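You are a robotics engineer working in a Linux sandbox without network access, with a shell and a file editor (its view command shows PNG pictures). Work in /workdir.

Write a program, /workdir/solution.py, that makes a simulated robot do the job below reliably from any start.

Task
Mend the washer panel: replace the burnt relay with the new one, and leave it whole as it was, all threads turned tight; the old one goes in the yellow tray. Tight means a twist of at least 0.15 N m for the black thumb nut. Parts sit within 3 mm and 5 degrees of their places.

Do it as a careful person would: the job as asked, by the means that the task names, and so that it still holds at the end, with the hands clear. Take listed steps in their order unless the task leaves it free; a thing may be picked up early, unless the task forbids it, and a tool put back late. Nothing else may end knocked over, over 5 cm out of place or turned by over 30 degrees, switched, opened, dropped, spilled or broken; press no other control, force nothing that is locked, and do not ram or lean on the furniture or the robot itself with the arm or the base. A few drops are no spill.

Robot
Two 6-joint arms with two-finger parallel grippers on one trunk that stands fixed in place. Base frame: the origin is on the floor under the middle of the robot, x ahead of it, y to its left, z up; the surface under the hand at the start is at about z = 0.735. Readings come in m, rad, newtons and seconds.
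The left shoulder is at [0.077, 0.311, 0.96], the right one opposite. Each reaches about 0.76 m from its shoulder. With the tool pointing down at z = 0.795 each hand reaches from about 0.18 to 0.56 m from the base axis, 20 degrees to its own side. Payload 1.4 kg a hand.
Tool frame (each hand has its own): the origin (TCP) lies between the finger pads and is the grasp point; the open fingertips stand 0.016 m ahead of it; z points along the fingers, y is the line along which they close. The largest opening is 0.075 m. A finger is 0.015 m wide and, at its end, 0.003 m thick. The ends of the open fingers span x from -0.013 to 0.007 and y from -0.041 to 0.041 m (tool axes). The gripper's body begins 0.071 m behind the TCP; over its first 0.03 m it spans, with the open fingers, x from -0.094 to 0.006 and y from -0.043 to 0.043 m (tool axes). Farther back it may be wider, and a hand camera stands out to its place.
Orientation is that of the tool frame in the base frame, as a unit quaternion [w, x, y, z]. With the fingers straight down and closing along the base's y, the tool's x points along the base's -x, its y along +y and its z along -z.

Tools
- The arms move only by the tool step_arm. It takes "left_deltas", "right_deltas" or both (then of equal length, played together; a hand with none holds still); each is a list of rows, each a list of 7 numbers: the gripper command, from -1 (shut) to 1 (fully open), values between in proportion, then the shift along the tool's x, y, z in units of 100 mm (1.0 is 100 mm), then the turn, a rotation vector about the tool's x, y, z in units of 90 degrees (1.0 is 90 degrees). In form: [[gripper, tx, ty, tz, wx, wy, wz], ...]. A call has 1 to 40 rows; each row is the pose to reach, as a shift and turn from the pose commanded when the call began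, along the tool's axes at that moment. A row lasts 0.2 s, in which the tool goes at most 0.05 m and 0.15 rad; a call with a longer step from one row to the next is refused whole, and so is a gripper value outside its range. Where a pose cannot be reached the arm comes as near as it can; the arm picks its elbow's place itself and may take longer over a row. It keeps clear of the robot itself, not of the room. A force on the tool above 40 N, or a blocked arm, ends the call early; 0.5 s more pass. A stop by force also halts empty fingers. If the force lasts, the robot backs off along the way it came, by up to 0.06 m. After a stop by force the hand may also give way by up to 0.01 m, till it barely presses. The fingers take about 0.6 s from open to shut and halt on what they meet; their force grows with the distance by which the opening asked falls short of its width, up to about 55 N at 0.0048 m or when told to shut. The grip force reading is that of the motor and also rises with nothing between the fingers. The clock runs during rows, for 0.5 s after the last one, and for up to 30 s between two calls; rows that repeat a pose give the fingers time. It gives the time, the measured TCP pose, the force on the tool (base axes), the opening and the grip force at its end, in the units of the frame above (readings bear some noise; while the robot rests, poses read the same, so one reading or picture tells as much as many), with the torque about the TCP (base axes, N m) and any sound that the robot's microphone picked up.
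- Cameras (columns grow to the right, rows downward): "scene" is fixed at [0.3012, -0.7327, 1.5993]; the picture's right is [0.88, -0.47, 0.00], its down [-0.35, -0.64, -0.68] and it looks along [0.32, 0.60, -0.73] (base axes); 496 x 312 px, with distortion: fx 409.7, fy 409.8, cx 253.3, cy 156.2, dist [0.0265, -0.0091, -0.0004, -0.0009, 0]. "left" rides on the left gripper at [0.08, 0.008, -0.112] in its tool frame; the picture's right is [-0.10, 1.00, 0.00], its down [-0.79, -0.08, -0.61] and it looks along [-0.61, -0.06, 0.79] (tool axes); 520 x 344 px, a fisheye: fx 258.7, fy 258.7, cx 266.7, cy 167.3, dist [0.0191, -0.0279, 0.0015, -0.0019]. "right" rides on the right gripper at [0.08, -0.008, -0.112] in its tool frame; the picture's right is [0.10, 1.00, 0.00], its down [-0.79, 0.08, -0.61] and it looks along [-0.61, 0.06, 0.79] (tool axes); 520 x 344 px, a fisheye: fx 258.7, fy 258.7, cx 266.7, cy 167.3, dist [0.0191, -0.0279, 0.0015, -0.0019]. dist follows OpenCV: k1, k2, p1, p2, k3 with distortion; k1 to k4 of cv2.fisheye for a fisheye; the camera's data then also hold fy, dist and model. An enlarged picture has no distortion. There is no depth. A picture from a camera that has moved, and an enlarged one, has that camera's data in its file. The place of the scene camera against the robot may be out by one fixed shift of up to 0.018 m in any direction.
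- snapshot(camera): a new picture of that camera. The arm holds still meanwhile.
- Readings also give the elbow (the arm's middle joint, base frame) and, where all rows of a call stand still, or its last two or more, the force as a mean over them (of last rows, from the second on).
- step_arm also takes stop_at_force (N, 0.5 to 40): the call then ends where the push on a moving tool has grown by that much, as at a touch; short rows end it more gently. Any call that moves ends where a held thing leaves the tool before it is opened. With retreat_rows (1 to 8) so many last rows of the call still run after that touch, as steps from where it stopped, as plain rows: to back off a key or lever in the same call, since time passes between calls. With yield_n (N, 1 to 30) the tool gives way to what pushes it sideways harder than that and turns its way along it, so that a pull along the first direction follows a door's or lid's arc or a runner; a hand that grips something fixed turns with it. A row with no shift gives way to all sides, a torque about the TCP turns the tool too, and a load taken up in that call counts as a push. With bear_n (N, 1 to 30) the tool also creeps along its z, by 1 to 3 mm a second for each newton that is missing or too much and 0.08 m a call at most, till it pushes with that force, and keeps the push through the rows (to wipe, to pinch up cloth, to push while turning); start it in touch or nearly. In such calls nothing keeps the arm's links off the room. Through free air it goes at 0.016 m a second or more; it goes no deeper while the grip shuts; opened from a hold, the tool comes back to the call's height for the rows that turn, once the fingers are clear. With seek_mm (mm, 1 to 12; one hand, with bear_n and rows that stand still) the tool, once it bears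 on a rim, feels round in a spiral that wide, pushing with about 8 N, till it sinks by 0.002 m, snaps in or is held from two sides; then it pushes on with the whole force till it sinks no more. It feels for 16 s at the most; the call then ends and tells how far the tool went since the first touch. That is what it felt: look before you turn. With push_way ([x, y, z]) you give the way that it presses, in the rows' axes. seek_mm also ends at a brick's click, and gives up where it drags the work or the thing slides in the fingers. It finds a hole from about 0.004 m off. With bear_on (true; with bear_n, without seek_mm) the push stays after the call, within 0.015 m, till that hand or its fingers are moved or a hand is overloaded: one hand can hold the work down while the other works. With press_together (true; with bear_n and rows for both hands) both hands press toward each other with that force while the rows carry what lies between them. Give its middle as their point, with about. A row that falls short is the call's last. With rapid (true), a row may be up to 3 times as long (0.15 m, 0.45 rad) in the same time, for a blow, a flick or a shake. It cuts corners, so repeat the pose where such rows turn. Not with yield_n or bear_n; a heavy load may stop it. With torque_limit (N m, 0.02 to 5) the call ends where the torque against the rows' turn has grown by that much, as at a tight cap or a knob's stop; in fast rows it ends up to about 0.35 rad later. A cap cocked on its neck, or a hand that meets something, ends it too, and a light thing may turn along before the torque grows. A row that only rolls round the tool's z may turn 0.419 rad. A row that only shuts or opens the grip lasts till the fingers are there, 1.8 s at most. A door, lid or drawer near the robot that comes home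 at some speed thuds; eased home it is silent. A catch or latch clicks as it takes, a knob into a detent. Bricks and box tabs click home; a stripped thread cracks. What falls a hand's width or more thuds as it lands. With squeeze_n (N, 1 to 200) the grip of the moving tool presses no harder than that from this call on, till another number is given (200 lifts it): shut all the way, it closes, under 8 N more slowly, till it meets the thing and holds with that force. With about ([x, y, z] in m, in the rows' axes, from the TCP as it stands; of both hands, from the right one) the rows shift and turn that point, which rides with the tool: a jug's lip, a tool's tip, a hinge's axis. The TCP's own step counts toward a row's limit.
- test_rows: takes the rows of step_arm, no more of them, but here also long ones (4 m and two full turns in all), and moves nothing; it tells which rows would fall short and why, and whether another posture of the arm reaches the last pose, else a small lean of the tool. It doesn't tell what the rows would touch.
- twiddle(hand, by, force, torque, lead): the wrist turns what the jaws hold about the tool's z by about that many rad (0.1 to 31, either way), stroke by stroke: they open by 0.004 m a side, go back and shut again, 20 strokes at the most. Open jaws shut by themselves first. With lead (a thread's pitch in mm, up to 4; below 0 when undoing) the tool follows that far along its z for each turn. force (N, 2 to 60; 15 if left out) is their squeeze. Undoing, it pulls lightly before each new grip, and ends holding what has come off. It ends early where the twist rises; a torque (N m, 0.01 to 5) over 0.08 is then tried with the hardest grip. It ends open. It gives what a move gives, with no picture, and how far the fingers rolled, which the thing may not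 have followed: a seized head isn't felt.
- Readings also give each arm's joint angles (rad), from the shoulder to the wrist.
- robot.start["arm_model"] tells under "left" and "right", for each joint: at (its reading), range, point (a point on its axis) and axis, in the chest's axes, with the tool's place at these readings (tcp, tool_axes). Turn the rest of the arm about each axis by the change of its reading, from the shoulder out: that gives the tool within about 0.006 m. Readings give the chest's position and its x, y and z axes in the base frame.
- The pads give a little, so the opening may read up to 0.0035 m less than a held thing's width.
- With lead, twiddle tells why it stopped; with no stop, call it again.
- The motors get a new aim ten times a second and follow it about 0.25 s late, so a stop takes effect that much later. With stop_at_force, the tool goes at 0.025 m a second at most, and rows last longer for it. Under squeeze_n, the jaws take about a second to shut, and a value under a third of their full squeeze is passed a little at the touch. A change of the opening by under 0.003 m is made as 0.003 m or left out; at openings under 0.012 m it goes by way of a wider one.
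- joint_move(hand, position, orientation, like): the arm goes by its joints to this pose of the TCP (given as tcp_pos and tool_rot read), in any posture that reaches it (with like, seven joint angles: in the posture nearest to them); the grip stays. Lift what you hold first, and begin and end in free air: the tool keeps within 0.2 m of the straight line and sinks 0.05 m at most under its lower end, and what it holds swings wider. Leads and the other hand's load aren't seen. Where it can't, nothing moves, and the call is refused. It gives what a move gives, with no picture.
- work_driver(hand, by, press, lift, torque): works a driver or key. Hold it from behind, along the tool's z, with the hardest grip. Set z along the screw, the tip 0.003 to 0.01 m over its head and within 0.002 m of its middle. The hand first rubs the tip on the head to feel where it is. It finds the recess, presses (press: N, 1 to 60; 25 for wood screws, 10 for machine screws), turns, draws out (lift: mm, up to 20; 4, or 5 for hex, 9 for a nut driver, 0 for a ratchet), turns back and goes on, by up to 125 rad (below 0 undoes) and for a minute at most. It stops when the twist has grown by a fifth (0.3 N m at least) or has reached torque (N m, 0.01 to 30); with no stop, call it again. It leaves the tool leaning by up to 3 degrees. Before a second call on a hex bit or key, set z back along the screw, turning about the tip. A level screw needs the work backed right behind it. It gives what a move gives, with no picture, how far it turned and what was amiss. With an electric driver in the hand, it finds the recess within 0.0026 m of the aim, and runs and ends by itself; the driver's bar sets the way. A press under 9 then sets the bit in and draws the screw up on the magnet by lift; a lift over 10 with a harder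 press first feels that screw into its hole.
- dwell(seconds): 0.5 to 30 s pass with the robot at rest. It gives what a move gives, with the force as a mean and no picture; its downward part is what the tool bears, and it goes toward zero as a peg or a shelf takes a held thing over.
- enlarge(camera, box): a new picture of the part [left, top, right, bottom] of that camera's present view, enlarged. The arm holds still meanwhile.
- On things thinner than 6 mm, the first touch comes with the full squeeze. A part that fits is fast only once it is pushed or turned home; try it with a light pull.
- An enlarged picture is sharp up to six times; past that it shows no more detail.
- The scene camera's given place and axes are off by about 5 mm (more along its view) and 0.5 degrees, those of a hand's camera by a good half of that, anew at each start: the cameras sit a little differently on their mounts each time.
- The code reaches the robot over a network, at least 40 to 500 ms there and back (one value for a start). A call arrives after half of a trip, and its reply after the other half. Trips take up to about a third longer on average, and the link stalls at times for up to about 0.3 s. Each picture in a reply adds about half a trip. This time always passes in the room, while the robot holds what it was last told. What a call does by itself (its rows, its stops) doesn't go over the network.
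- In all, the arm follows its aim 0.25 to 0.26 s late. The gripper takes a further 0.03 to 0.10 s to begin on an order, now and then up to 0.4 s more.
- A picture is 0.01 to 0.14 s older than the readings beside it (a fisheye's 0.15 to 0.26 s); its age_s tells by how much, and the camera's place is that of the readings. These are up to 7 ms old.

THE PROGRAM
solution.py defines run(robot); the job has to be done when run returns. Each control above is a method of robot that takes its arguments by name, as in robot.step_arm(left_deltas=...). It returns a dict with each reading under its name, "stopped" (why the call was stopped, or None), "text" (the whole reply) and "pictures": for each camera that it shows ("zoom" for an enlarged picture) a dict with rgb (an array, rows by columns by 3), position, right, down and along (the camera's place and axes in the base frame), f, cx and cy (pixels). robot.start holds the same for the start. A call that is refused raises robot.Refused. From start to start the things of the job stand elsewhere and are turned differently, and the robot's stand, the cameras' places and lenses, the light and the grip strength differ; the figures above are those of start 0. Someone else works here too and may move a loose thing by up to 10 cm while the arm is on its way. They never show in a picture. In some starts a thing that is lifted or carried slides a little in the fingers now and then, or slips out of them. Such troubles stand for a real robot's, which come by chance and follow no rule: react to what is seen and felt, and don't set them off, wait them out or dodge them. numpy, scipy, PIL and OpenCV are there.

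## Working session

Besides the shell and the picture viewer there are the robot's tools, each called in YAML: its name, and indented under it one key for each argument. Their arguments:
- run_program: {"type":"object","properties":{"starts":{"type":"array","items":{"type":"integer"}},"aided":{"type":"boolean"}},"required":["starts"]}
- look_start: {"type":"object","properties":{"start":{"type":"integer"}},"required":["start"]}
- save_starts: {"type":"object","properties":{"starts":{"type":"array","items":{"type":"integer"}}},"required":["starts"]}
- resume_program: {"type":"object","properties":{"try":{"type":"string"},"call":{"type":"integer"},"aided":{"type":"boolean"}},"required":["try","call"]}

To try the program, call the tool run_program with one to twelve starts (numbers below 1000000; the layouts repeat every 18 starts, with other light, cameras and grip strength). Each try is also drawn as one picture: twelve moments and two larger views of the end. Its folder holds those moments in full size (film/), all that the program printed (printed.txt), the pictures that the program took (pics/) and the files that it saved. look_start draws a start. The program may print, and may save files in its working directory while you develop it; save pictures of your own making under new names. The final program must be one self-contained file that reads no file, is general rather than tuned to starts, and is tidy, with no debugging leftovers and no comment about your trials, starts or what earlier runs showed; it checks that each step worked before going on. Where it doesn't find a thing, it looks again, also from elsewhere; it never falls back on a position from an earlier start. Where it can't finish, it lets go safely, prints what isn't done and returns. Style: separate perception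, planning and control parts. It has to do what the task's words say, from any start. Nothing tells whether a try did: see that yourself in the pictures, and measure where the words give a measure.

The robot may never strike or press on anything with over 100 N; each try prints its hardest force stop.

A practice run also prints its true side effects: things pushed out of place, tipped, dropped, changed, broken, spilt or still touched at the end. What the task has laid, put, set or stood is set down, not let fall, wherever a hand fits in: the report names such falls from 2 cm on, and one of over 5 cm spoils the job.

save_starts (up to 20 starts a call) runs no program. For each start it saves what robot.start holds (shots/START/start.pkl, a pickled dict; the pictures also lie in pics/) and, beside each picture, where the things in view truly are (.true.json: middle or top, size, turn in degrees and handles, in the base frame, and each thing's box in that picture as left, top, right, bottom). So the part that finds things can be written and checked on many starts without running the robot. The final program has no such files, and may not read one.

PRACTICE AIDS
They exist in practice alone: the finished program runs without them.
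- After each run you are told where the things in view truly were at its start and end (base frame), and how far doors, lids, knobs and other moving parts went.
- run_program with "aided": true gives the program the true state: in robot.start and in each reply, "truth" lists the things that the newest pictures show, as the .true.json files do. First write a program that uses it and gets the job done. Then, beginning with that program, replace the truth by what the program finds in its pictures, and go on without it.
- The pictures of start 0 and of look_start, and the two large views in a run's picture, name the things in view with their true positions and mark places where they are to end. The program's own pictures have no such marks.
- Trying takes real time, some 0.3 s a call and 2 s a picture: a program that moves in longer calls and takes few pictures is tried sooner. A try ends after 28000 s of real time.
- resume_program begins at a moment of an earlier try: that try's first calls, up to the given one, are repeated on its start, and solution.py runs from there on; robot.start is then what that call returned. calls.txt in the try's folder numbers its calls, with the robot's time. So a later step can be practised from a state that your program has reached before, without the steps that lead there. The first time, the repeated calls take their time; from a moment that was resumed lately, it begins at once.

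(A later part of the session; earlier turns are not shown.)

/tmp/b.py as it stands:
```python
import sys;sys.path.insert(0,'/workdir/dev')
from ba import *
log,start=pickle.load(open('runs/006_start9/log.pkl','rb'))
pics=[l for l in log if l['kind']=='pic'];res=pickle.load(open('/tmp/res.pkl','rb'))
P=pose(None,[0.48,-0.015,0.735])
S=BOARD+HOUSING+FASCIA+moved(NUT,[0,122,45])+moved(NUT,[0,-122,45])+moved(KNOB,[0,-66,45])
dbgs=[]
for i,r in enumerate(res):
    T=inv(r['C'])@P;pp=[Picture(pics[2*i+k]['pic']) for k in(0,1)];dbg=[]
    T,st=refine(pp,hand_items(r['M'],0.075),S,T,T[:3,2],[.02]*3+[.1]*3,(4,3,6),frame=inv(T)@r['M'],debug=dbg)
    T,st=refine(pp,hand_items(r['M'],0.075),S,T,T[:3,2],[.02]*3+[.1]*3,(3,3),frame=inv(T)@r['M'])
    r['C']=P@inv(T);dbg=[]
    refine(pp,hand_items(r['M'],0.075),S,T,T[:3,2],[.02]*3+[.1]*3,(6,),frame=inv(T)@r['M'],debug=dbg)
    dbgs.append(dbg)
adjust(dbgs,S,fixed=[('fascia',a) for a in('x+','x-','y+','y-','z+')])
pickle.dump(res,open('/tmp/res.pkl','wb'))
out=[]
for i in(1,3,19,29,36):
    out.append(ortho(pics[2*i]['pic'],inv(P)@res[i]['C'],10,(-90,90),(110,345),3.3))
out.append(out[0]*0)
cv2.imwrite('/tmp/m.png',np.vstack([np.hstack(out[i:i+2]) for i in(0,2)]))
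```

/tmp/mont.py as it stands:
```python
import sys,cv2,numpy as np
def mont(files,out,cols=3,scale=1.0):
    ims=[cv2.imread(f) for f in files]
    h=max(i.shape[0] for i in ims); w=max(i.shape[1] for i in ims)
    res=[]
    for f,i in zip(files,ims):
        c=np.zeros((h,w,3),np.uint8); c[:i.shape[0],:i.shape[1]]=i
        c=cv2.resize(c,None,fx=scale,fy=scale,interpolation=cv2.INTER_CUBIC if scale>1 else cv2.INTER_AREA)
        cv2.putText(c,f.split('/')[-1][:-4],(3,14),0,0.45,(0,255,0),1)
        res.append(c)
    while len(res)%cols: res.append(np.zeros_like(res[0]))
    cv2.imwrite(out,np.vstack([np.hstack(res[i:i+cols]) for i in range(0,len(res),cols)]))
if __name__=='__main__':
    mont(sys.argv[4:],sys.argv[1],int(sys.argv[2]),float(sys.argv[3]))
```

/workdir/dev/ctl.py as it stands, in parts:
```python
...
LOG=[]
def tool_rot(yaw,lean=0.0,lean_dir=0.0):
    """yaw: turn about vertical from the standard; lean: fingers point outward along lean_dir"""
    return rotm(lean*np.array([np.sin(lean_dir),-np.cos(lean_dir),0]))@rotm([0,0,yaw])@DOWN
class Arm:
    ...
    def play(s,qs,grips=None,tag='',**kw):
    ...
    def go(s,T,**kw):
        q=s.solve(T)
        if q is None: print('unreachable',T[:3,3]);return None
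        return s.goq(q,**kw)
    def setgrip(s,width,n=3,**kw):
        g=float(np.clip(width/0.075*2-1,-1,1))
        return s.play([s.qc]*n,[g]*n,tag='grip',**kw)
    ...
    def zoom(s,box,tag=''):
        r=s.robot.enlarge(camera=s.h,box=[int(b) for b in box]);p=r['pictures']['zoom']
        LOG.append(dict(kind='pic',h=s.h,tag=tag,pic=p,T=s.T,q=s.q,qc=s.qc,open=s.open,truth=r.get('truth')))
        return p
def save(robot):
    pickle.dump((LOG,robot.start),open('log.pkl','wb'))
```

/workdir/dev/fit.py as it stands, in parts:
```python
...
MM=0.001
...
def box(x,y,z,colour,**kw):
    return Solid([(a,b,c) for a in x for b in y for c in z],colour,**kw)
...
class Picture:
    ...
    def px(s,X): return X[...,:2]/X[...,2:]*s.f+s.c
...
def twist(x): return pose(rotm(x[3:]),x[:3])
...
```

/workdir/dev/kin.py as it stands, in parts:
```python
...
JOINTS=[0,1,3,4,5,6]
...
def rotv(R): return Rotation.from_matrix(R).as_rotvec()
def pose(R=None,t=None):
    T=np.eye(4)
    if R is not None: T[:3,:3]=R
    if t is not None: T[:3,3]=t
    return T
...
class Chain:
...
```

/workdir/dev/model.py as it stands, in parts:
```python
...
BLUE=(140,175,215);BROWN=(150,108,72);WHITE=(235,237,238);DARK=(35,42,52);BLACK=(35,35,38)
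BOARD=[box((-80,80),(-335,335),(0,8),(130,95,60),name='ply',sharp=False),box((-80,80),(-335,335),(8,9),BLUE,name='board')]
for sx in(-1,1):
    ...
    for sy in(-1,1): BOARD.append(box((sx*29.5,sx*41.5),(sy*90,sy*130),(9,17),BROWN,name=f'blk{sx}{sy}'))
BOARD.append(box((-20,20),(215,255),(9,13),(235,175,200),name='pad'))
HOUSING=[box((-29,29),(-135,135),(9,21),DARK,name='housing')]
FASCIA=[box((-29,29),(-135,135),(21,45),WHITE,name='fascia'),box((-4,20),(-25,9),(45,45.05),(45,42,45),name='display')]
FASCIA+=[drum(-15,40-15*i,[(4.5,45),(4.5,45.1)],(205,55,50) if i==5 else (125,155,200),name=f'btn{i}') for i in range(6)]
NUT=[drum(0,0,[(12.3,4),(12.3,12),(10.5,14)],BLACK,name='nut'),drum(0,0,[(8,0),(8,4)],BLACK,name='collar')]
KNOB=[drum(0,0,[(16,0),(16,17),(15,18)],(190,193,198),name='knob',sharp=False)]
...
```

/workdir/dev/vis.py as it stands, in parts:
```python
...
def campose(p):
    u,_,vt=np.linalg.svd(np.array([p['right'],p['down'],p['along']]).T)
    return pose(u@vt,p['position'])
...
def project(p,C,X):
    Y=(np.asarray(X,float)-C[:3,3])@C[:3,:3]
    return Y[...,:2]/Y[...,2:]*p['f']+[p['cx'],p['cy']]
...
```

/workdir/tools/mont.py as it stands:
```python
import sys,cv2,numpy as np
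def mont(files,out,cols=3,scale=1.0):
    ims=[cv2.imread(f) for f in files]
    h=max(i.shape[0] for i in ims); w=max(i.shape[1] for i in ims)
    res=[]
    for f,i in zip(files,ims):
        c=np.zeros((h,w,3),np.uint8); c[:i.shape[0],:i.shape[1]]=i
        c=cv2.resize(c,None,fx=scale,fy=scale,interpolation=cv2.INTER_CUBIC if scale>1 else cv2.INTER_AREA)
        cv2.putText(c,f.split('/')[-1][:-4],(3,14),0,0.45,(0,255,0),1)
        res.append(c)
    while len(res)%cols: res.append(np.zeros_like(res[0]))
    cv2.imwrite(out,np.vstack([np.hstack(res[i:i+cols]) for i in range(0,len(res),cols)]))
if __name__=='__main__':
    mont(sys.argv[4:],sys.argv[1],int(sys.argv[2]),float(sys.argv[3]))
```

View /tmp/m.png

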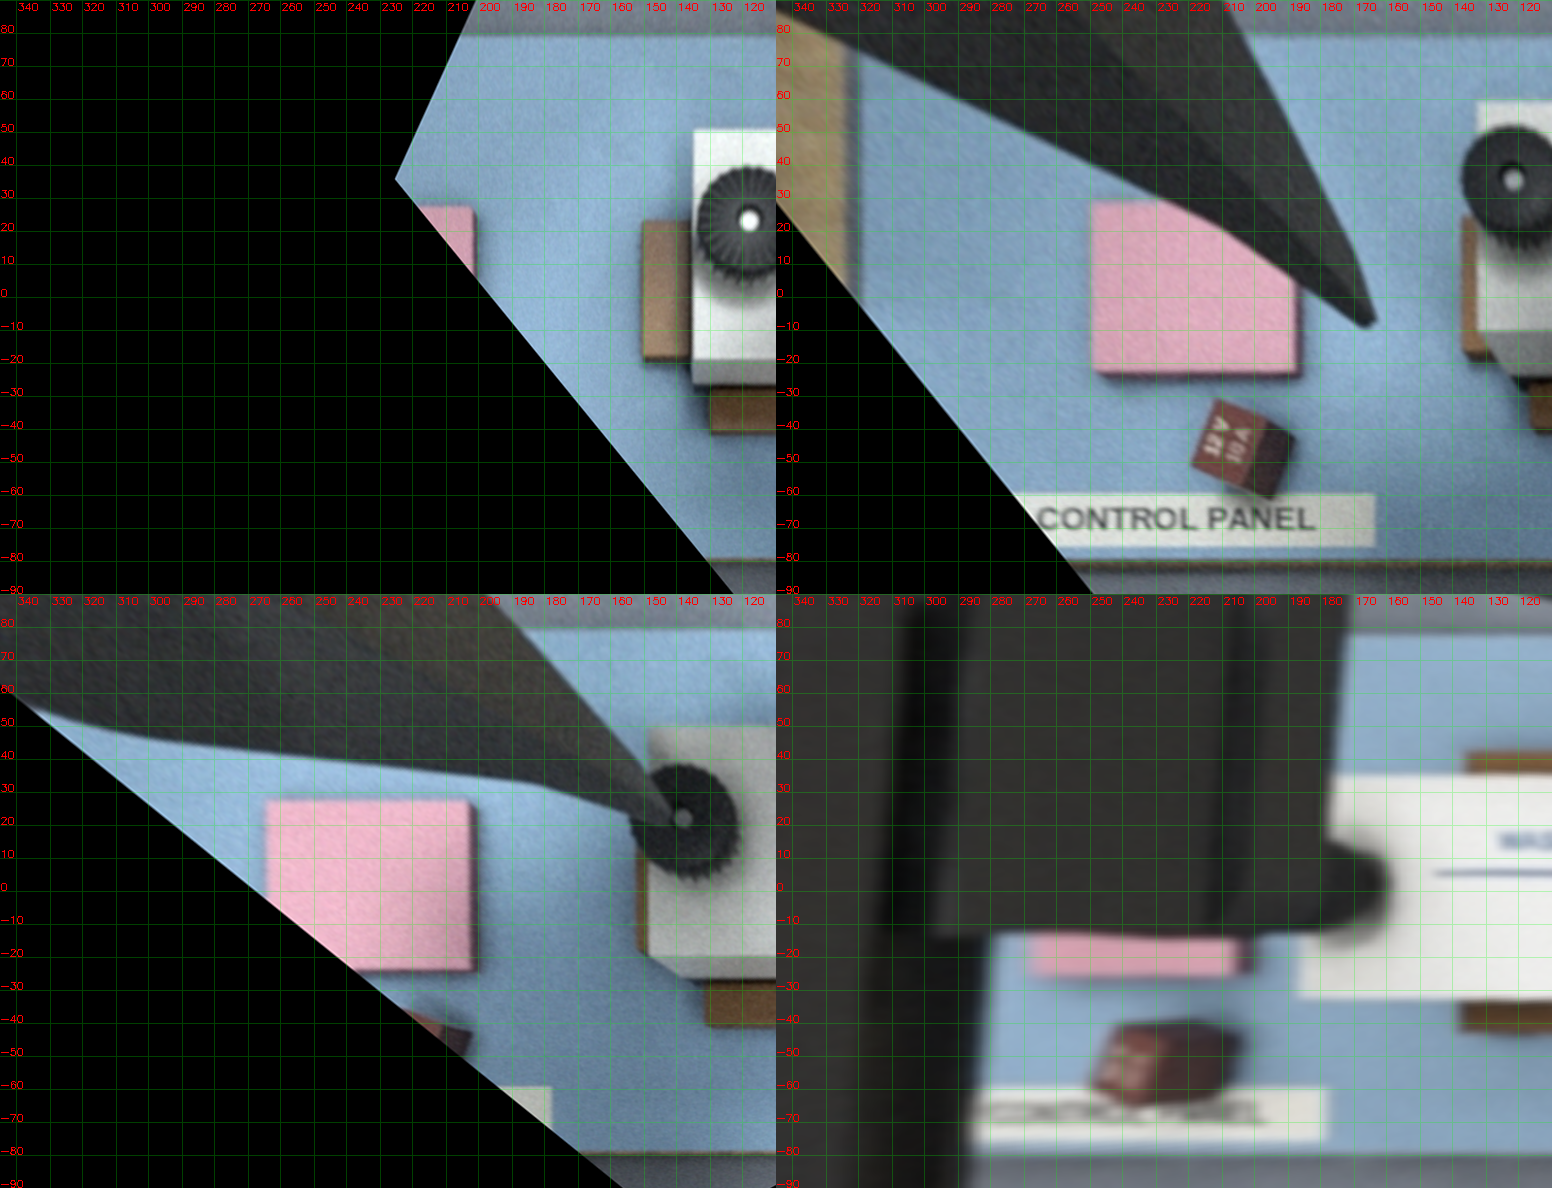

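```bash
cd /workdir; python3 - <<'E'
s=open('dev/model.py').read()
s=s.replace("box((-80,80),(-335,335),(8,9),BLUE","box((-79,79),(-334,334),(8,9),BLUE").replace("135.5","136").replace("147.5","150").replace("29.5","30").replace("41.5","42")
s=s.replace("box((-20,20),(215,255),(9,13)","box((-25,25),(200,260),(9,15)").replace("(45,45.05)","(45,45.2)").replace("(4.5,45.1)","(4.5,45.5)").replace("[(12.3,4),(12.3,12),(10.5,14)]","[(12.4,5),(12.4,13),(10.5,14)]").replace("[(8,0),(8,4)]","[(8,0),(8,5)]")
s=s.replace("HOUSING=","BOARD.append(box((-76,-60),(175,285),(9,9.2),(225,225,220),name='label'))\nHOUSING=")
open('dev/model.py','w').write(s)
E
python3 /tmp/b.py > /dev/null; cat > /tmp/c.py <<'E'
import sys;sys.path.insert(0,'/workdir/dev')
from ba import *
from scipy.optimize import least_squares
np.set_printoptions(precision=1,suppress=True,linewidth=170,floatmode='fixed')
log,start=pickle.load(open('runs/006_start9/log.pkl','rb'));res=pickle.load(open('/tmp/res.pkl','rb'))
for h in('left','right'):
    ch=Chain(start,h);R=[r for i,r in enumerate(res) if r['h']==h and i not in(3,14,2,0)]
    for r in R:
        r['qf']=ch.ik(r['T'],r['q'])[0]
        F,J=ch.fk(r['qf'],True);r['J']=J
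    def err(r,x,mode):
        dq=x[:6].copy()
        if mode>=1: dq+=x[12:18]*np.tanh((r['qc']-r['qf'])/0.004)
        if mode>=2: dq+=x[18:24]*(r['J'][2]+np.cross(r['J'][3:].T,r['T'][:3,:3]@[-0.044,0,-0.1])[:,2])
        B=twist(x[24:30]) if mode>=3 else np.eye(4)
        T=B@ch.fk(r['qf']+dq)@twist(x[6:12]);D=inv(T)@r['C']@r['M']
        return np.r_[D[:3,3]*1000,rotv(D[:3,:3])*200]
    for mode in range(4):
        sig=np.r_[[.1]*6,[.004]*3,[.007]*3,[.02]*6,[.1]*6,[.01]*6]
        s=least_squares(lambda x:np.r_[np.concatenate([err(r,x,mode) for r in R])/0.4,x/sig],np.zeros(30),loss='soft_l1')
        E=np.array([err(r,s.x,mode) for r in R]);print(h,mode,'rms',np.sqrt((E**2).mean(0)));print('   ',(s.x*1000).reshape(5,6).round(1).tolist())
        if mode==0:
            x=s.x
            for r in R:
                qt=ch.ik(r['C']@r['M']@inv(twist(x[6:12])),r['qf'])[0]
                print(np.degrees(r['q']),(qt-r['qf'])*1000,(r['qc']-r['qf'])*1000)
E
python3 /tmp/c.py
```

```text
left 0 rms [1.8 1.4 1.1 0.8 0.5 0.6]
    [[14.0, 48.5, -50.0, 31.3, 50.1, -78.2], [-4.5, -0.3, -1.5, 3.6, 4.5, 0.3], [0.0, 0.0, 0.0, 0.0, 0.0, 0.0], [0.0, 0.0, 0.0, 0.0, 0.0, 0.0], [0.0, 0.0, 0.0, 0.0, 0.0, 0.0]]
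[32.5 52.8 54.8 68.9 89.5 -7.7] [  9.6  52.1 -62.6  38.2  48.6 -77.8] [  6.5  26.1 -22.8  17.9   5.7  -9.1]
[30.8 43.5 64.6 68.0 90.3 84.4] [ 11.0  45.5 -46.1  30.0  52.1 -77.8] [  6.2  24.8 -24.3  20.0 -11.0   7.6]
[ 30.2  43.4  69.6  56.0  87.4 -45.7] [ 17.9  49.4 -46.0  27.9  51.6 -76.2] [ -3.1 -28.7  14.3 -15.9  -7.3 -11.3]
[32.9 43.4 71.6 54.2 87.8 39.5] [ 11.0  45.9 -45.1  31.2  50.4 -78.7] [  6.1  -3.6  11.3 -12.9  10.8   8.8]
[ 34.8  66.8  20.0  80.7  87.7 -28.6] [ 14.4 -52.4 153.7 -82.9  59.1 -75.3] [ 7.9  5.8 13.0 41.1 -3.6 -6.3]
[ 31.6  49.0  58.5  66.1  88.6 -24.7] [ 14.1  47.7 -46.7  30.0  47.1 -80.1] [ -2.7 -16.9  -6.7   1.5  12.2   6.2]
[27.4 51.3 49.8 68.4 93.0 47.1] [ 17.1  56.4 -71.0  44.2  47.2 -79.0] [-5.5 17.5 -6.2  5.0 11.2 10.7]
[26.3 47.0 69.6 56.7 86.8 47.1] [ 18.1  45.9 -46.5  32.4  51.7 -77.0] [ -6.4 -18.6  -4.5  -1.5 -13.2   3.3]
[38.9 57.8 46.9 68.2 92.0 62.0] [ 12.5  59.5 -77.4  48.1  49.5 -82.5] [  1.4  30.2 -41.8  27.4  10.7  12.2]
[ 37.4  58.0  45.4  71.4  92.6 -32.7] [ 13.9  58.3 -68.4  38.8  49.2 -79.6] [ -3.6 -13.2  -9.7  11.5  12.0 -12.1]
[ 29.1  34.6  82.1  53.8  89.9 -25.4] [ 16.6  44.5 -35.0  22.5  50.9 -78.7] [ -3.7 -22.0   5.7  -9.2 -12.8   5.7]
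[33.6 50.3 63.1 59.4 89.3 -8.8] [ 11.4  51.0 -60.7  40.0  46.3 -79.8] [ -1.2  19.0 -10.7   6.0  12.5 -10.7]
[ 33.5  50.0  60.7  59.2  87.9 -38.1] [ 14.8  52.9 -53.0  32.5  53.0 -78.4] [ -0.9 -25.6 -26.1  -3.3 -11.2 -12.5]
[23.8 34.0 86.8 51.7 89.6 48.1] [ 21.1  40.4 -30.7  21.5  49.2 -71.5] [ -3.6 -28.1  16.2 -14.7  13.3  10.8]
[36.1 58.1 47.3 69.4 88.5 39.1] [ 12.3  62.8 -85.0  52.2  54.6 -77.3] [  2.6  27.3 -22.8  12.2  -7.1  -8.4]
[21.6 45.4 68.6 54.3 81.7 60.3] [ 19.6  46.6 -45.2  28.1  54.5 -73.7] [ -1.8 -26.7  10.0 -11.4 -15.8   6.0]
[ 35.8  64.2  35.4  79.2  88.9 -19.9] [   8.9   74.4 -109.1   61.4   49.4  -78.1] [  7.2  29.0 -26.9  13.3  17.1  -9.7]
[ 37.1  58.2  51.7  64.3  88.0 -70.7] [  8.3  63.2 -76.7  48.4  52.0 -79.6] [  5.9 -31.8   9.9 -12.1 -10.8 -10.8]
left 1 rms [1.0 1.0 0.6 0.7 0.4 0.3]
    [[13.8, 49.1, -48.4, 28.7, 49.7, -78.1], [-4.1, -0.1, -2.4, 2.8, 4.9, 0.3], [-4.3, -1.9, 1.2, -0.5, -1.1, -0.3], [0.0, 0.0, 0.0, 0.0, 0.0, 0.0], [0.0, 0.0, 0.0, 0.0, 0.0, 0.0]]
left 2 rms [0.9 1.0 0.5 0.6 0.4 0.3]
    [[13.6, 68.5, -50.1, 23.6, 49.8, -78.3], [-4.1, -0.2, -4.6, 2.9, 4.6, 0.3], [-4.3, -1.8, 1.0, -0.3, -1.1, -0.3], [-0.0, 34.1, -14.8, 24.3, 35.9, 0.0], [0.0, 0.0, 0.0, 0.0, 0.0, 0.0]]
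left 3 rms [0.9 0.9 0.5 0.6 0.4 0.2]
    [[8.8, 1.8, -9.2, 35.8, 43.1, -80.0], [-4.2, -0.2, -0.3, 2.3, 3.6, 0.3], [-3.6, -1.7, 0.4, -0.9, -1.6, -0.6], [0.0, -26.6, 21.7, 5.6, -8.0, -0.0], [11.1, -1.3, -8.6, 2.9, -6.8, -2.4]]
right 0 rms [1.5 1.0 1.1 0.9 0.7 0.7]
    [[-4.2, 34.8, -32.4, 33.9, 24.9, 35.4], [-1.8, 1.0, -4.4, 1.5, -3.4, 0.0], [0.0, 0.0, 0.0, 0.0, 0.0, 0.0], [0.0, 0.0, 0.0, 0.0, 0.0, 0.0], [0.0, 0.0, 0.0, 0.0, 0.0, 0.0]]
[ 40.6  52.8  58.8  56.2  85.5 -56.0] [ -1.9  41.3 -47.5  46.0  28.0  35.7] [ -2.1  18.1  -9.4 -15.2  -7.1 -14.0]
[38.1 56.5 43.3 71.7 88.7 -0.8] [ -3.2  45.9 -60.2  50.2  24.3  31.7] [ -2.6  23.4 -12.8  10.0  14.3  16.6]
[27.5 55.3 46.9 72.3 88.9 80.7] [ -0.7  41.4 -47.6  43.7  26.4  36.4] [ -1.6 -28.5  10.8  -1.8   1.7  10.4]
[ 33.7  37.9  83.9  48.8  89.6 -81.0] [ -8.5  39.0 -35.6  37.0  21.3  36.5] [  6.6 -29.6  17.3 -19.5  10.0 -10.4]
[ 22.5  25.6 105.0  35.6  96.9  66.4] [ -5.0  31.1 -20.8  21.9  19.5  31.4] [ -5.7 -26.6  19.8 -19.0   8.2   9.1]
[18.3 34.6 81.7 61.9 91.1 82.0] [ -1.0  26.3 -22.1  24.8  27.0  37.2] [ -4.6  22.0 -13.8   4.9 -10.7  10.7]
[34.6 58.6 36.3 79.4 88.6 41.9] [ -7.1  59.4 -87.5  67.2  27.9  35.6] [  1.8  32.1 -31.3  19.0  -8.2  -8.2]
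[ 29.5  47.3  60.8  70.4  89.3 -59.2] [  1.0  38.6 -38.1  36.1  24.9  40.7] [ -3.6 -26.2  11.0 -12.1   8.7  -9.6]
[30.4 42.9 72.4 58.0 89.4 -4.6] [ -7.9  35.1 -32.6  34.6  23.9  33.2] [  4.0 -28.0  14.0 -11.9   6.9  10.0]
[ 48.9  54.7  52.3  63.4  92.1 -74.5] [-12.5  30.0 -21.8  26.5  17.4  31.8] [  5.1  29.4 -25.4  14.7   6.3 -10.1]
[ 40.7  52.3  58.5  63.3  93.8 -21.5] [ -3.4  40.2 -41.9  41.5  26.1  33.1] [ -3.5 -28.0   6.9  -8.3   8.7  11.1]
[ 26.1  33.6  83.9  48.1  89.1 -55.9] [ -2.7  34.1 -25.6  25.7  25.2  38.1] [ -1.3 -21.9   4.1  -6.5 -12.1 -11.7]
[ 37.8  48.4  60.7  63.4  89.0 -24.4] [ -3.9  38.5 -42.6  40.7  28.5  35.3] [  0.3  18.6 -14.5  13.6   0.6  10.3]
[32.0 51.9 53.0 72.1 88.9 12.1] [ -3.0  41.7 -52.7  45.1  26.2  34.4] [ -3.6  23.6 -17.1  14.4   2.0   7.1]
[ 44.9  59.7  41.5  66.3  84.8 -82.4] [  -7.8   70.2 -105.6   83.5   27.1   35.1] [  3.3  21.4 -11.7 -14.3 -11.8 -13.7]
[ 39.5  57.5  48.6  70.2  91.2 -20.6] [ -2.0  44.1 -49.7  42.7  27.0  34.9] [ -4.3 -24.7   3.4  16.9  11.5  15.0]
[ 44.6  53.6  56.8  64.8  91.6 -88.8] [-10.3  44.2 -47.3  47.2  19.9  35.9] [  3.9 -34.4  23.4 -22.4   6.7 -12.8]
[27.9 53.0 59.7 54.9 81.9 36.2] [  0.3  40.8 -45.5  41.6  29.1  35.0] [ -2.3 -29.1  16.4 -12.7  -8.3  10.1]
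[25.3 49.7 59.6 67.2 89.0 50.2] [ -1.0  43.1 -50.6  45.4  24.6  36.2] [ -7.0 -29.0 -13.1   8.0   6.4   8.9]
[29.0 41.2 68.1 62.5 93.5 60.1] [ -7.6  38.7 -37.9  39.0  23.2  34.5] [  2.6 -28.5  20.2 -16.4  10.8   8.4]
[ 36.2  32.0  84.2  52.3  97.4 -37.5] [-10.3  33.8 -24.7  27.6  23.3  33.5] [  6.1 -24.3  10.3  -6.4  10.8 -11.0]
[ 36.4  58.7  42.0  73.1  90.6 -37.6] [ -5.3  28.1 -13.5   7.4  27.7  35.2] [  5.6  24.2 -19.4  13.0  -6.9   3.5]
right 1 rms [0.8 0.7 0.9 0.9 0.6 0.3]
    [[-5.2, 35.3, -32.7, 33.2, 24.9, 35.0], [-2.1, 1.0, -4.8, 2.1, -3.3, 0.0], [-4.0, -0.6, 1.0, -0.7, -1.2, -1.1], [0.0, 0.0, 0.0, 0.0, 0.0, 0.0], [0.0, 0.0, 0.0, 0.0, 0.0, 0.0]]
right 2 rms [0.8 0.7 0.8 0.9 0.6 0.3]
    [[-5.3, 45.7, -56.1, 34.2, 24.8, 35.0], [-2.1, 1.0, -4.7, 2.2, -3.4, 0.0], [-4.1, -0.6, 1.1, -0.5, -1.2, -1.1], [0.0, 21.8, -85.4, 28.4, -12.0, -0.0], [0.0, 0.0, 0.0, 0.0, 0.0, 0.0]]
right 3 rms [0.4 0.4 0.8 0.5 0.6 0.2]
    [[4.7, -9.1, -1.4, 36.4, 16.6, 48.0], [-2.5, 0.4, -0.0, 2.3, -4.2, 0.2], [-3.9, -1.5, -0.1, -0.9, -2.2, -1.2], [0.0, -28.6, -15.8, -30.3, -12.6, 0.0], [18.4, -6.3, -5.3, -4.8, -11.0, 2.4]]
```

```bash
cd /workdir; cat > solution.py <<'E'
import sys
sys.path.insert(0,'/workdir/dev')
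from ctl import *
from vis import campose,project
def run(robot):
  try:
    A={h:Arm(robot,h) for h in('left','right')}
    rng=np.random.default_rng(1)
    a=A['right'];b=A['left']
    sc=robot.start['pictures']['scene']
    b.go(pose(tool_rot(0),[0.27,0.42,0.97]))
    p=np.array([0.40,-0.25,0.86]);d=p-sc['position'];az=np.arctan2(d[1],d[0])
    for yaw,w in((az-np.pi/2,0),(az-np.pi/2,0.075),(az,0.075),(az,0.02),(az,0)):
        a.go(pose(tool_rot(yaw),p),hold=3);a.setgrip(w,6);print(a.open,a.gf)
        u=project(sc,campose(sc),a.T[:3,3]+[0,0,0.015])
        r=robot.enlarge(camera='scene',box=[int(u[0]-42),int(u[1]-26),int(u[0]+42),int(u[1]+26)])
        LOG.append(dict(kind='pic',h='scene',tag='side',pic=r['pictures']['zoom'],T=a.T,q=a.q,qc=a.qc,open=a.open))
    a.go(pose(tool_rot(0.3),[0.36,-0.2,0.84]),hold=3)
    for w in(0,0.01,0.025,0.05,0.075):
        a.setgrip(w,6);print(a.open,a.gf);a.zoom([186,70,346,230],'fing');a.zoom([116,20,416,320],'fingw')
    a.go(pose(tool_rot(0.3),[0.48,-0.2,0.86]),hold=3)
    band=np.array([7,28,19,11,11,11])*1e-3
    for i in range(70):
        q=a.q.copy();s=rng.choice([-1,1],6);amp=band*rng.uniform(0.6,1.3,6)+rng.uniform(0,0.008,6)
        if i%2: amp[1:3]*=0
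        a.play([q+s*amp*0.5,q+s*amp,q+s*amp,q+s*amp,q+s*amp,q+s*amp*0.4,q+s*amp*0.2],tag='pulse')
  finally: save(robot)
E
```

```text
(no output)
```

run_program:
  starts: [2]

```text
start 2: the program ran to its end; ended at 189 s after 103 calls; force stops 0; side effects: none; picture: runs/007_start2/film.png
truly, at the start (base frame, m): white fascia middle [0.48, -0.065, 0.768], turned -90.0 degrees; new relay middle [0.441, 0.206, 0.752], turned 112.0 degrees; black thumb nut middle [0.48, 0.057, 0.787], turned -90.0 degrees; black thumb nut middle [0.48, -0.187, 0.787], turned -90.0 degrees; programme knob middle [0.48, -0.131, 0.789], turned -90.0 degrees; scrap top [0.464, -0.276, 0.748], turned 70.0 degrees; yellow tray middle [0.464, -0.276, 0.755], turned 70.0 degrees; control panel housing middle [0.48, -0.065, 0.768], turned -90.0 degrees; panel kit board middle [0.48, -0.065, 0.743], turned -90.0 degrees; blue t-shirt middle [0.526, 0.417, 0.781], its own corners (two of the hem, then the upper outer ends) [[0.569, 0.515, 0.737], [0.55, 0.483, 0.736], [0.486, 0.514, 0.766], [0.5, 0.513, 0.739]], the middle of its top edge [0.505, 0.358, 0.814], 12% lying open; yellow towel middle [0.509, -0.537, 0.759], its own corners [[0.527, -0.453, 0.738], [0.583, -0.543, 0.74], [0.541, -0.687, 0.748], [0.532, -0.472, 0.775]], 24% lying open
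truly, at the end (base frame, m): white fascia middle [0.48, -0.065, 0.768], turned -90.0 degrees; new relay middle [0.441, 0.206, 0.752], turned 112.0 degrees; black thumb nut middle [0.48, 0.057, 0.787], turned -90.0 degrees; black thumb nut middle [0.48, -0.187, 0.787], turned -90.0 degrees; programme knob middle [0.48, -0.131, 0.789], turned -90.0 degrees; scrap top [0.464, -0.276, 0.748], turned 70.0 degrees; yellow tray middle [0.464, -0.276, 0.755], turned 70.0 degrees; control panel housing middle [0.48, -0.065, 0.768], turned -90.0 degrees; panel kit board middle [0.48, -0.065, 0.743], turned -90.0 degrees; blue t-shirt middle [0.526, 0.417, 0.781], its own corners (two of the hem, then the upper outer ends) [[0.569, 0.515, 0.737], [0.55, 0.483, 0.736], [0.486, 0.514, 0.766], [0.5, 0.513, 0.739]], the middle of its top edge [0.505, 0.358, 0.814], 12% lying open; yellow towel middle [0.509, -0.537, 0.759], its own corners [[0.527, -0.453, 0.738], [0.583, -0.543, 0.74], [0.541, -0.687, 0.748], [0.532, -0.472, 0.775]], 24% lying open; control panel leaflet middle [0.805, -0.332, 0.868], turned -95.0 degrees
0.0 44.3
0.075 0.1
0.075 0.1
0.02 0.0
0.0 44.3
0.0 45.1
0.01 0.0
0.025 0.1
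0.05 0.0
0.075 0.0
```

```bash
cd /workdir; cat runs/007_start2/printed.txt; python3 tools/mont.py /tmp/m.png 4 0.95 $(ls runs/007_start2/pics/*zoom.png); cat > /tmp/c.py <<'E'
import sys;sys.path.insert(0,'/workdir/dev')
from vis import *
log,start=pickle.load(open('runs/007_start2/log.pkl','rb'))
prev=None;D=[]
for l in log:
    if l['kind']!='move' or l['h']!='right': continue
    q=np.array(l['r']['right_joint angles'])[JOINTS]
    if l['tag']=='pulse': D.append((l['qs'][2]-prev,q-prev))
    prev=q
D=np.array(D)*1000
for j in range(6):
    for sg in(1,-1):
        d=D[:,:,j]*sg;d=d[d[:,0]>0.5];d=d[d[:,0].argsort()]
        print(j,sg,' '.join(f'{a:.0f}:{b:.0f}' for a,b in d))
E
python3 /tmp/c.py
```

```text
0.0 44.3
0.075 0.1
0.075 0.1
0.02 0.0
0.0 44.3
0.0 45.1
0.01 0.0
0.025 0.1
0.05 0.0
0.075 0.0
0 1 5:0 6:2 7:1 7:2 7:0 8:3 8:0 8:2 8:2 8:1 8:4 9:0 9:3 10:4 10:1 11:4 11:4 11:5 11:4 12:5 12:5 12:5 12:5 13:5 13:5 13:7 13:4 13:4 15:3 15:7 15:6 15:5 15:7 16:7
0 -1 5:2 6:-0 7:-0 8:2 9:-0 9:-0 9:-2 9:-0 9:2 9:1 9:-2 9:-0 9:-0 10:-0 10:-0 10:2 10:-0 10:-0 10:2 10:-0 10:2 10:-0 11:-0 11:-0 12:-0 12:1 12:-0 12:2 12:1 13:3 13:-0 13:2 13:2 15:2 15:3 15:4
1 1 22:0 24:1 25:1 25:1 26:6 27:0 28:0 29:2 34:11 34:14 35:16 38:14 38:18 41:17 43:19
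1 -1 22:-0 23:-0 24:-0 26:2 27:1 27:-0 28:1 28:-0 29:1 29:-0 29:-0 30:1 32:3 32:8 34:-0 34:2 35:3 36:3 39:-0 39:9
2 1 15:14 15:4 17:9 19:5 20:14 20:8 21:5 21:12 22:7 22:7 24:12 25:10 26:19 26:12 27:10 27:20 27:19 27:17 28:14 29:24 29:17 30:16
2 -1 13:-0 14:7 17:5 19:8 21:-0 21:5 22:7 22:18 23:-0 23:5 24:14 29:-0 30:21
3 1 8:5 8:2 9:1 10:5 10:3 11:7 11:3 12:2 12:5 12:5 12:0 13:2 13:0 13:9 13:7 13:2 14:1 14:4 14:9 15:4 15:4 16:4 16:11 17:10 17:7 17:4 17:10 17:7 18:2 18:7 19:8 19:12 19:7 19:14 19:7 20:11 20:7 21:9
3 -1 8:7 9:-0 9:-0 10:-0 11:4 11:-0 12:-0 12:4 12:6 12:8 12:-0 13:5 13:5 14:7 14:3 14:7 15:5 15:5 15:-0 15:3 15:2 16:2 16:3 16:5 17:5 17:4 18:2 19:6 19:3 19:7 21:6 21:9
4 1 10:2 11:0 11:2 11:0 12:1 13:2 13:1 13:4 13:4 14:1 14:2 14:4 14:6 14:4 15:5 15:4 15:1 15:3 15:4 15:6 15:3 15:5 16:7 16:6 16:2 16:8 17:6 18:6 18:3 18:4 19:9 19:6 19:7
4 -1 8:-0 10:-0 12:2 12:-0 12:2 12:-0 12:-0 12:2 13:2 13:-0 13:2 13:-0 14:-0 14:2 14:4 15:2 15:3 15:1 15:4 15:5 16:2 16:5 16:-0 16:5 16:5 16:5 16:4 16:7 17:2 17:5 18:5 18:4 18:7 18:6 19:6 19:7 21:9
5 1 7:0 7:0 9:0 9:0 9:0 10:0 11:0 11:0 11:2 11:0 11:0 12:1 12:0 12:1 13:0 13:1 13:1 13:2 14:5 14:1 14:0 14:2 14:0 15:2 15:5 15:2 15:4 15:2 15:2 16:4 16:4 16:3 16:0 17:5 17:1 17:4 17:3 18:4 19:7
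5 -1 8:-0 9:-0 9:-0 9:-0 10:-0 11:-0 12:1 13:-0 13:2 13:3 13:3 13:-0 13:2 14:2 14:5 14:2 14:3 15:-0 15:5 15:-0 15:3 15:4 16:7 16:2 16:7 16:7 17:4 17:3 18:5 20:7 22:7
```

View /tmp/m.png

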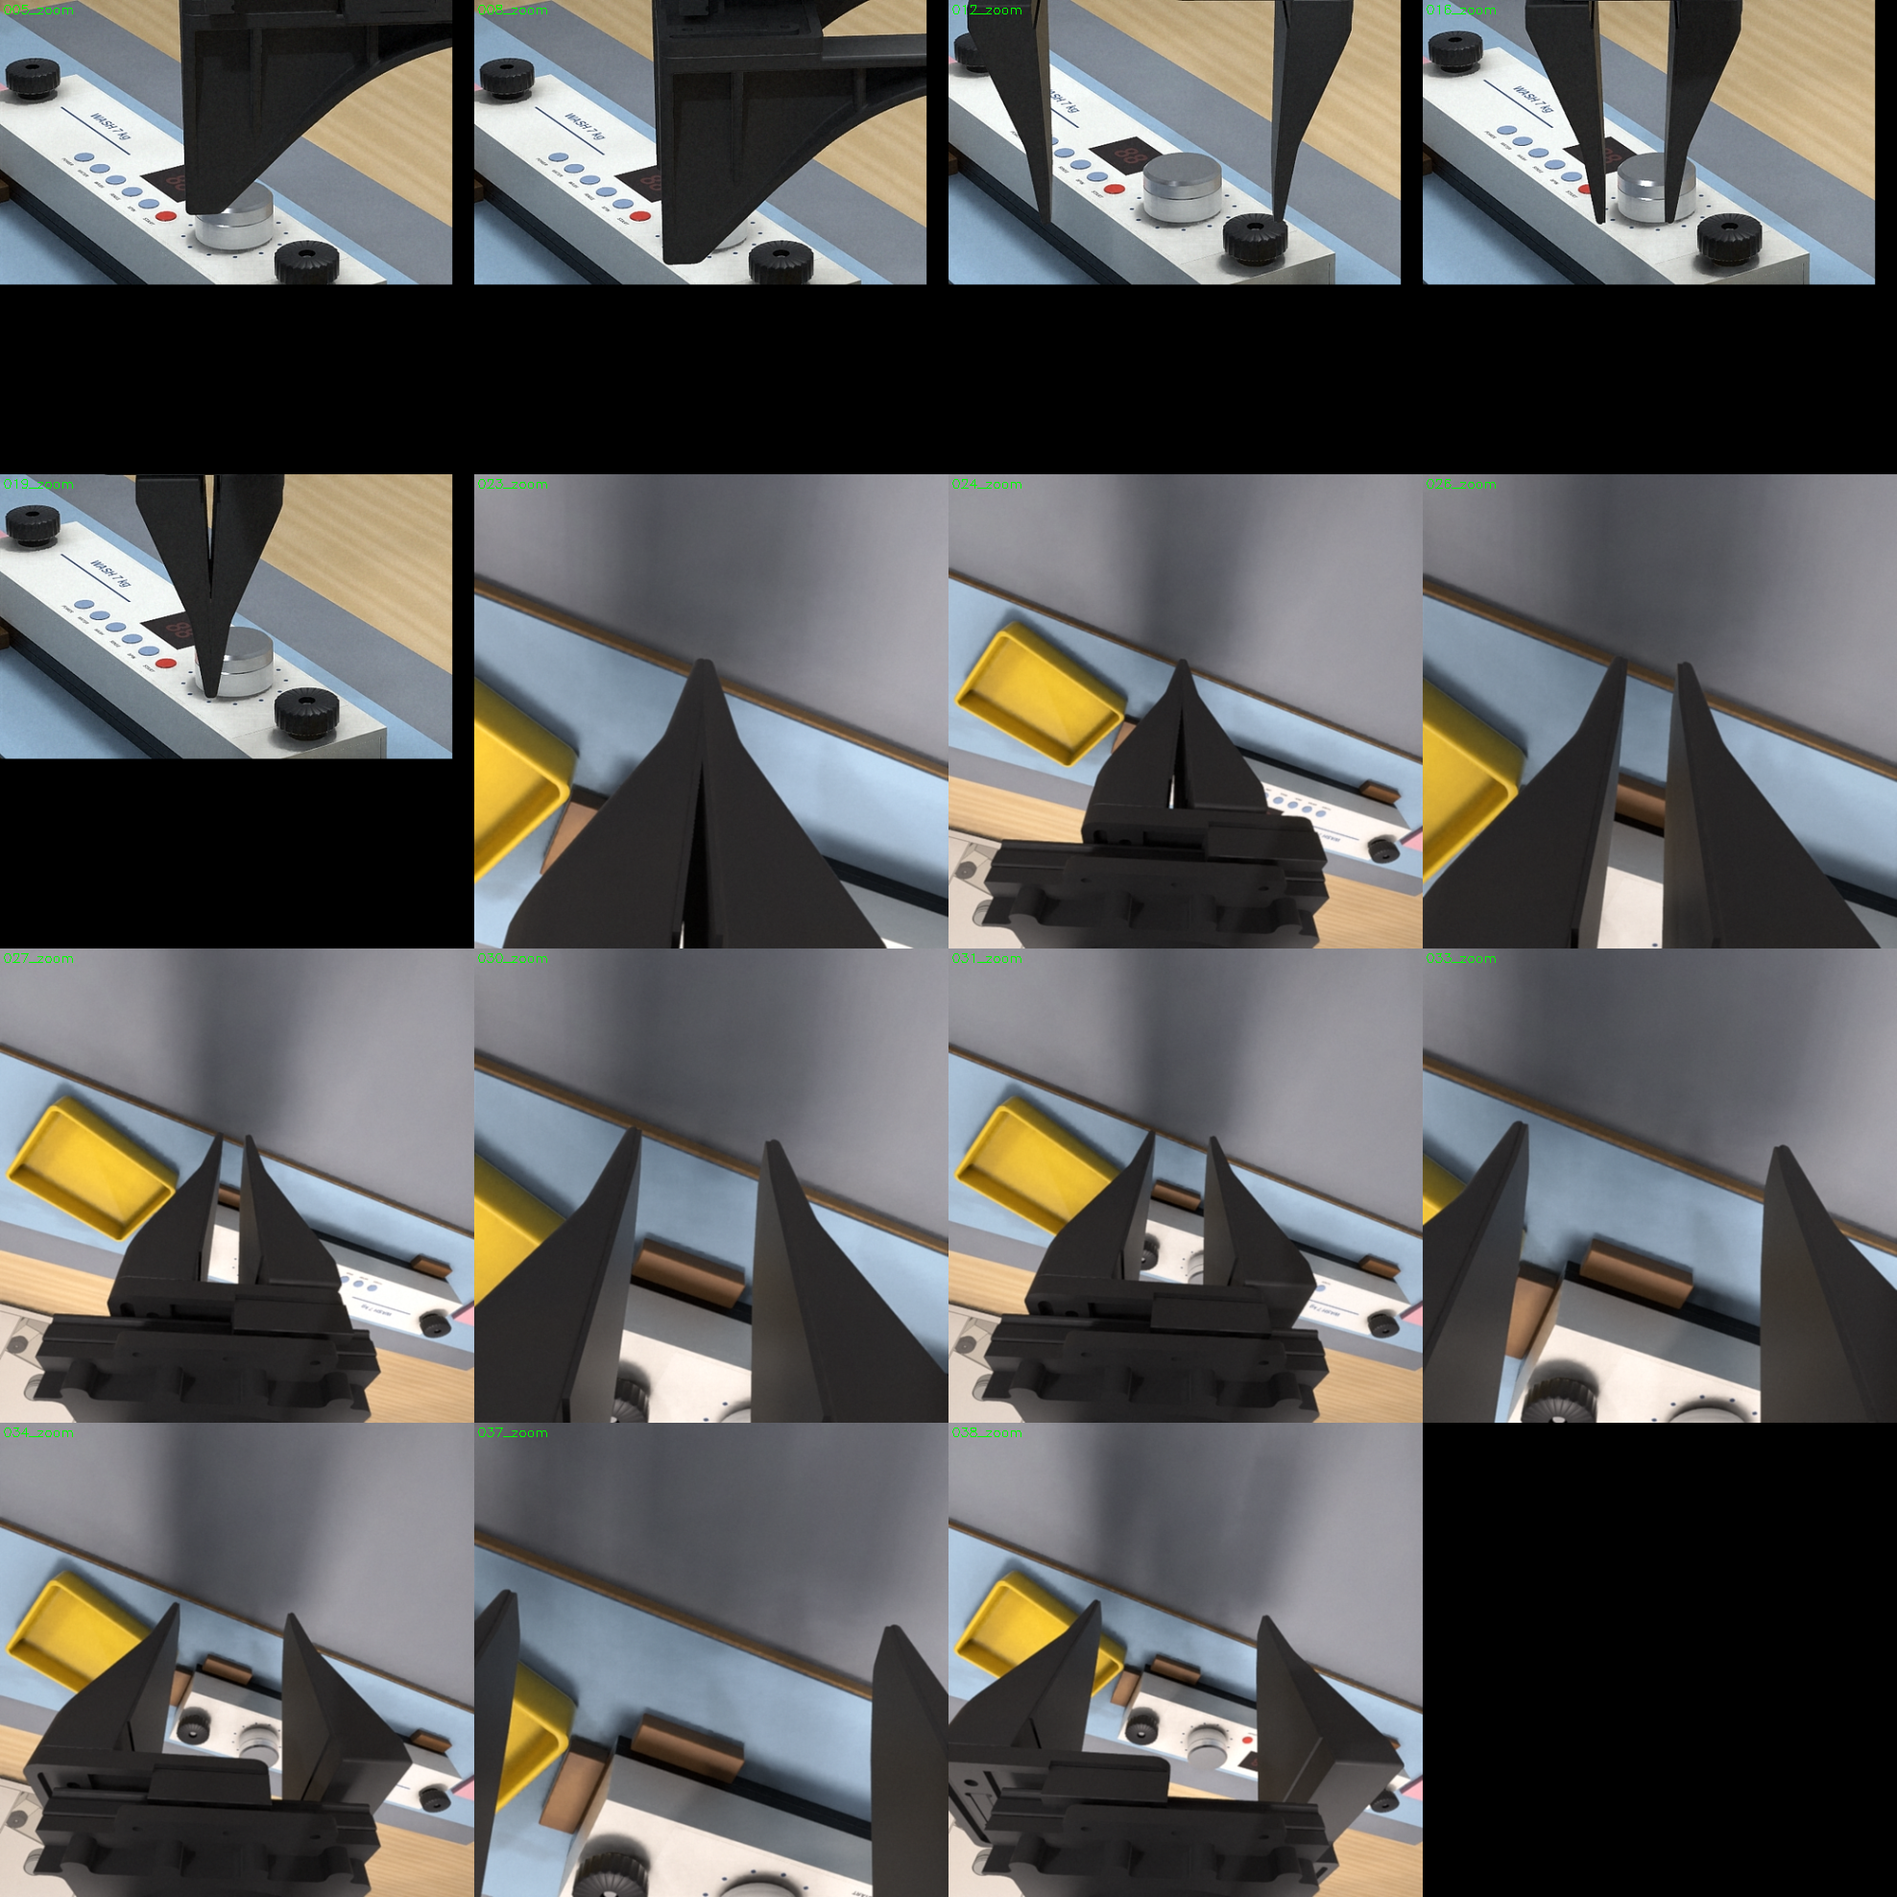

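```bash
cd /workdir; cat > /tmp/d.py <<'E'
import sys;sys.path.insert(0,'/workdir/dev')
from model import *
from scipy.optimize import least_squares
log,start=pickle.load(open('runs/007_start2/log.pkl','rb'))
pics=[l for l in log if l['kind']=='pic' and l['tag']=='fing']
def curve(p):
    t0,t1,z1,t2,xf,sl,xb1,g=p[:8]
    return np.array([(6.5+xb1,t2,-30),(6.5,t1,z1),(6.5,t0,15.5),(6.5,t0*.6,16),(6.5,0,16),(xf,0,16),(xf-sl*20,0,-4),(xf-sl*p[8],g,16-p[9])])*MM
data=[]
for l in pics:
    pic=Picture(l['pic']);g=cv2.resize(cv2.GaussianBlur(pic.rgb.max(2),(0,0),0.8),None,fx=4,fy=4,interpolation=cv2.INTER_CUBIC)
    cs,_=cv2.findContours((g<95).astype(np.uint8),cv2.RETR_LIST,cv2.CHAIN_APPROX_NONE)
    c=(np.vstack([x[:,0] for x in cs if len(x)>500])[::8]+.5)/4-.5
    M=inv(campose(l['pic']))@l['T'];data.append((pic,c,M,l['open']))
def dist(c,P):
    A,B=P[:-1],P[1:];d=B-A;t=np.clip(((c[:,None]-A)*d).sum(2)/(d*d).sum(1),0,1)
    return np.linalg.norm(c[:,None]-A-t[...,None]*d,axis=2).min(1)
def proj(x,D):
    pic,c,M,o=D;M=M@twist(x[:6]*[MM,MM,MM,1,1,1]);C=curve(x[6:])
    return [pic.px(((C+[0,o/2,0])*[1,sg,1])@M[:3,:3].T+M[:3,3]) for sg in(1,-1)]
x=np.r_[np.zeros(6),2.5,6.5,-9,15,-6.5,1,0,0.5,40,40];x0=x.copy()
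sig=np.r_[4,4,4,.005,.005,.005,2,3,8,8,2,.3,.01,2,5,.01]
for thr in(30,12,5,2.5,2):
    sel=[np.minimum(*[dist(D[1],P) for P in proj(x,D)])<thr for D in data]
    f=lambda x:np.concatenate([np.minimum(*[dist(D[1][s],P) for P in proj(x,D)]) for D,s in zip(data,sel)]+[(x-x0)/sig*3])
    r=least_squares(f,x,loss='soft_l1',f_scale=thr/5,x_scale=sig);x=r.x;print(x.round(3),np.sqrt((r.fun**2).mean()))
ims=[]
for D in data[1:]:
    im=cv2.resize(D[0].rgb[150:400,:,::-1].astype(np.uint8),None,fx=1.8,fy=1.8,interpolation=cv2.INTER_CUBIC)
    for P in proj(x,D): cv2.polylines(im,[(((P-[0,150]+.5)*1.8-.5)*16).astype(np.int32)],False,(0,255,0),1,cv2.LINE_AA,4)
    ims.append(im)
l=[l for l in log if l['kind']=='pic' and l['tag']=='side'][0];p=l['pic'];C=campose(p)
print(inv(l['T'])@C,p['f'])
u,v=np.meshgrid(np.arange(30,-90,-1/7.8),np.arange(-45,25,1/7.8))
uv=project(p,C,(np.stack([u,0*u-0.003,v],-1)*MM)@l['T'][:3,:3].T+l['T'][:3,3]).astype(np.float32)
side=cv2.remap(np.ascontiguousarray(p['rgb'][...,::-1]),uv[...,0],uv[...,1],cv2.INTER_CUBIC)
side=np.clip(side*2.0,0,255).astype(np.uint8);side[::78]=(0,255,0);side[:,::78]=(0,255,0)
cv2.imwrite('/tmp/m.png',np.vstack([np.hstack(ims[:2]),np.hstack(ims[2:]),np.hstack([side[:,:936],side[:,:936]*0])]))
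E
python3 /tmp/d.py
```

```text
[ 0.672 -2.51  -0.067  0.005  0.152 -0.015  3.664  8.037 -5.777 19.421 -8.089  0.945 -0.002  2.158 33.037 40.001] 13.592794396267797
[ 1.817 -2.89  -2.189  0.004  0.12   0.004  3.142  7.656 -6.212 19.562 -6.439  0.743 -0.001  2.    41.009 40.   ] 5.450779788904137
[ 1.653 -2.912 -1.959  0.009  0.111  0.012  2.923  8.096 -7.014 19.57  -4.828  0.682 -0.001  2.114 47.134 40.   ] 2.1443398382401293
[ 1.693 -2.931 -1.729  0.008  0.101  0.012  2.865  8.131 -7.649 19.181 -4.264  0.707 -0.     2.066 46.353 40.   ] 1.7254790607876207
[ 1.724 -2.94  -1.566  0.008  0.092  0.012  2.86   8.124 -8.035 18.855 -3.969  0.724 -0.     2.041 45.817 40.   ] 1.5676702964360094
[[-0.9947  0.0509 -0.0895  0.0067]
 [-0.1021 -0.3736  0.9219 -0.7   ]
 [ 0.0134  0.9262  0.3768 -0.3243]
 [ 0.      0.      0.      1.    ]] 2462.4
```

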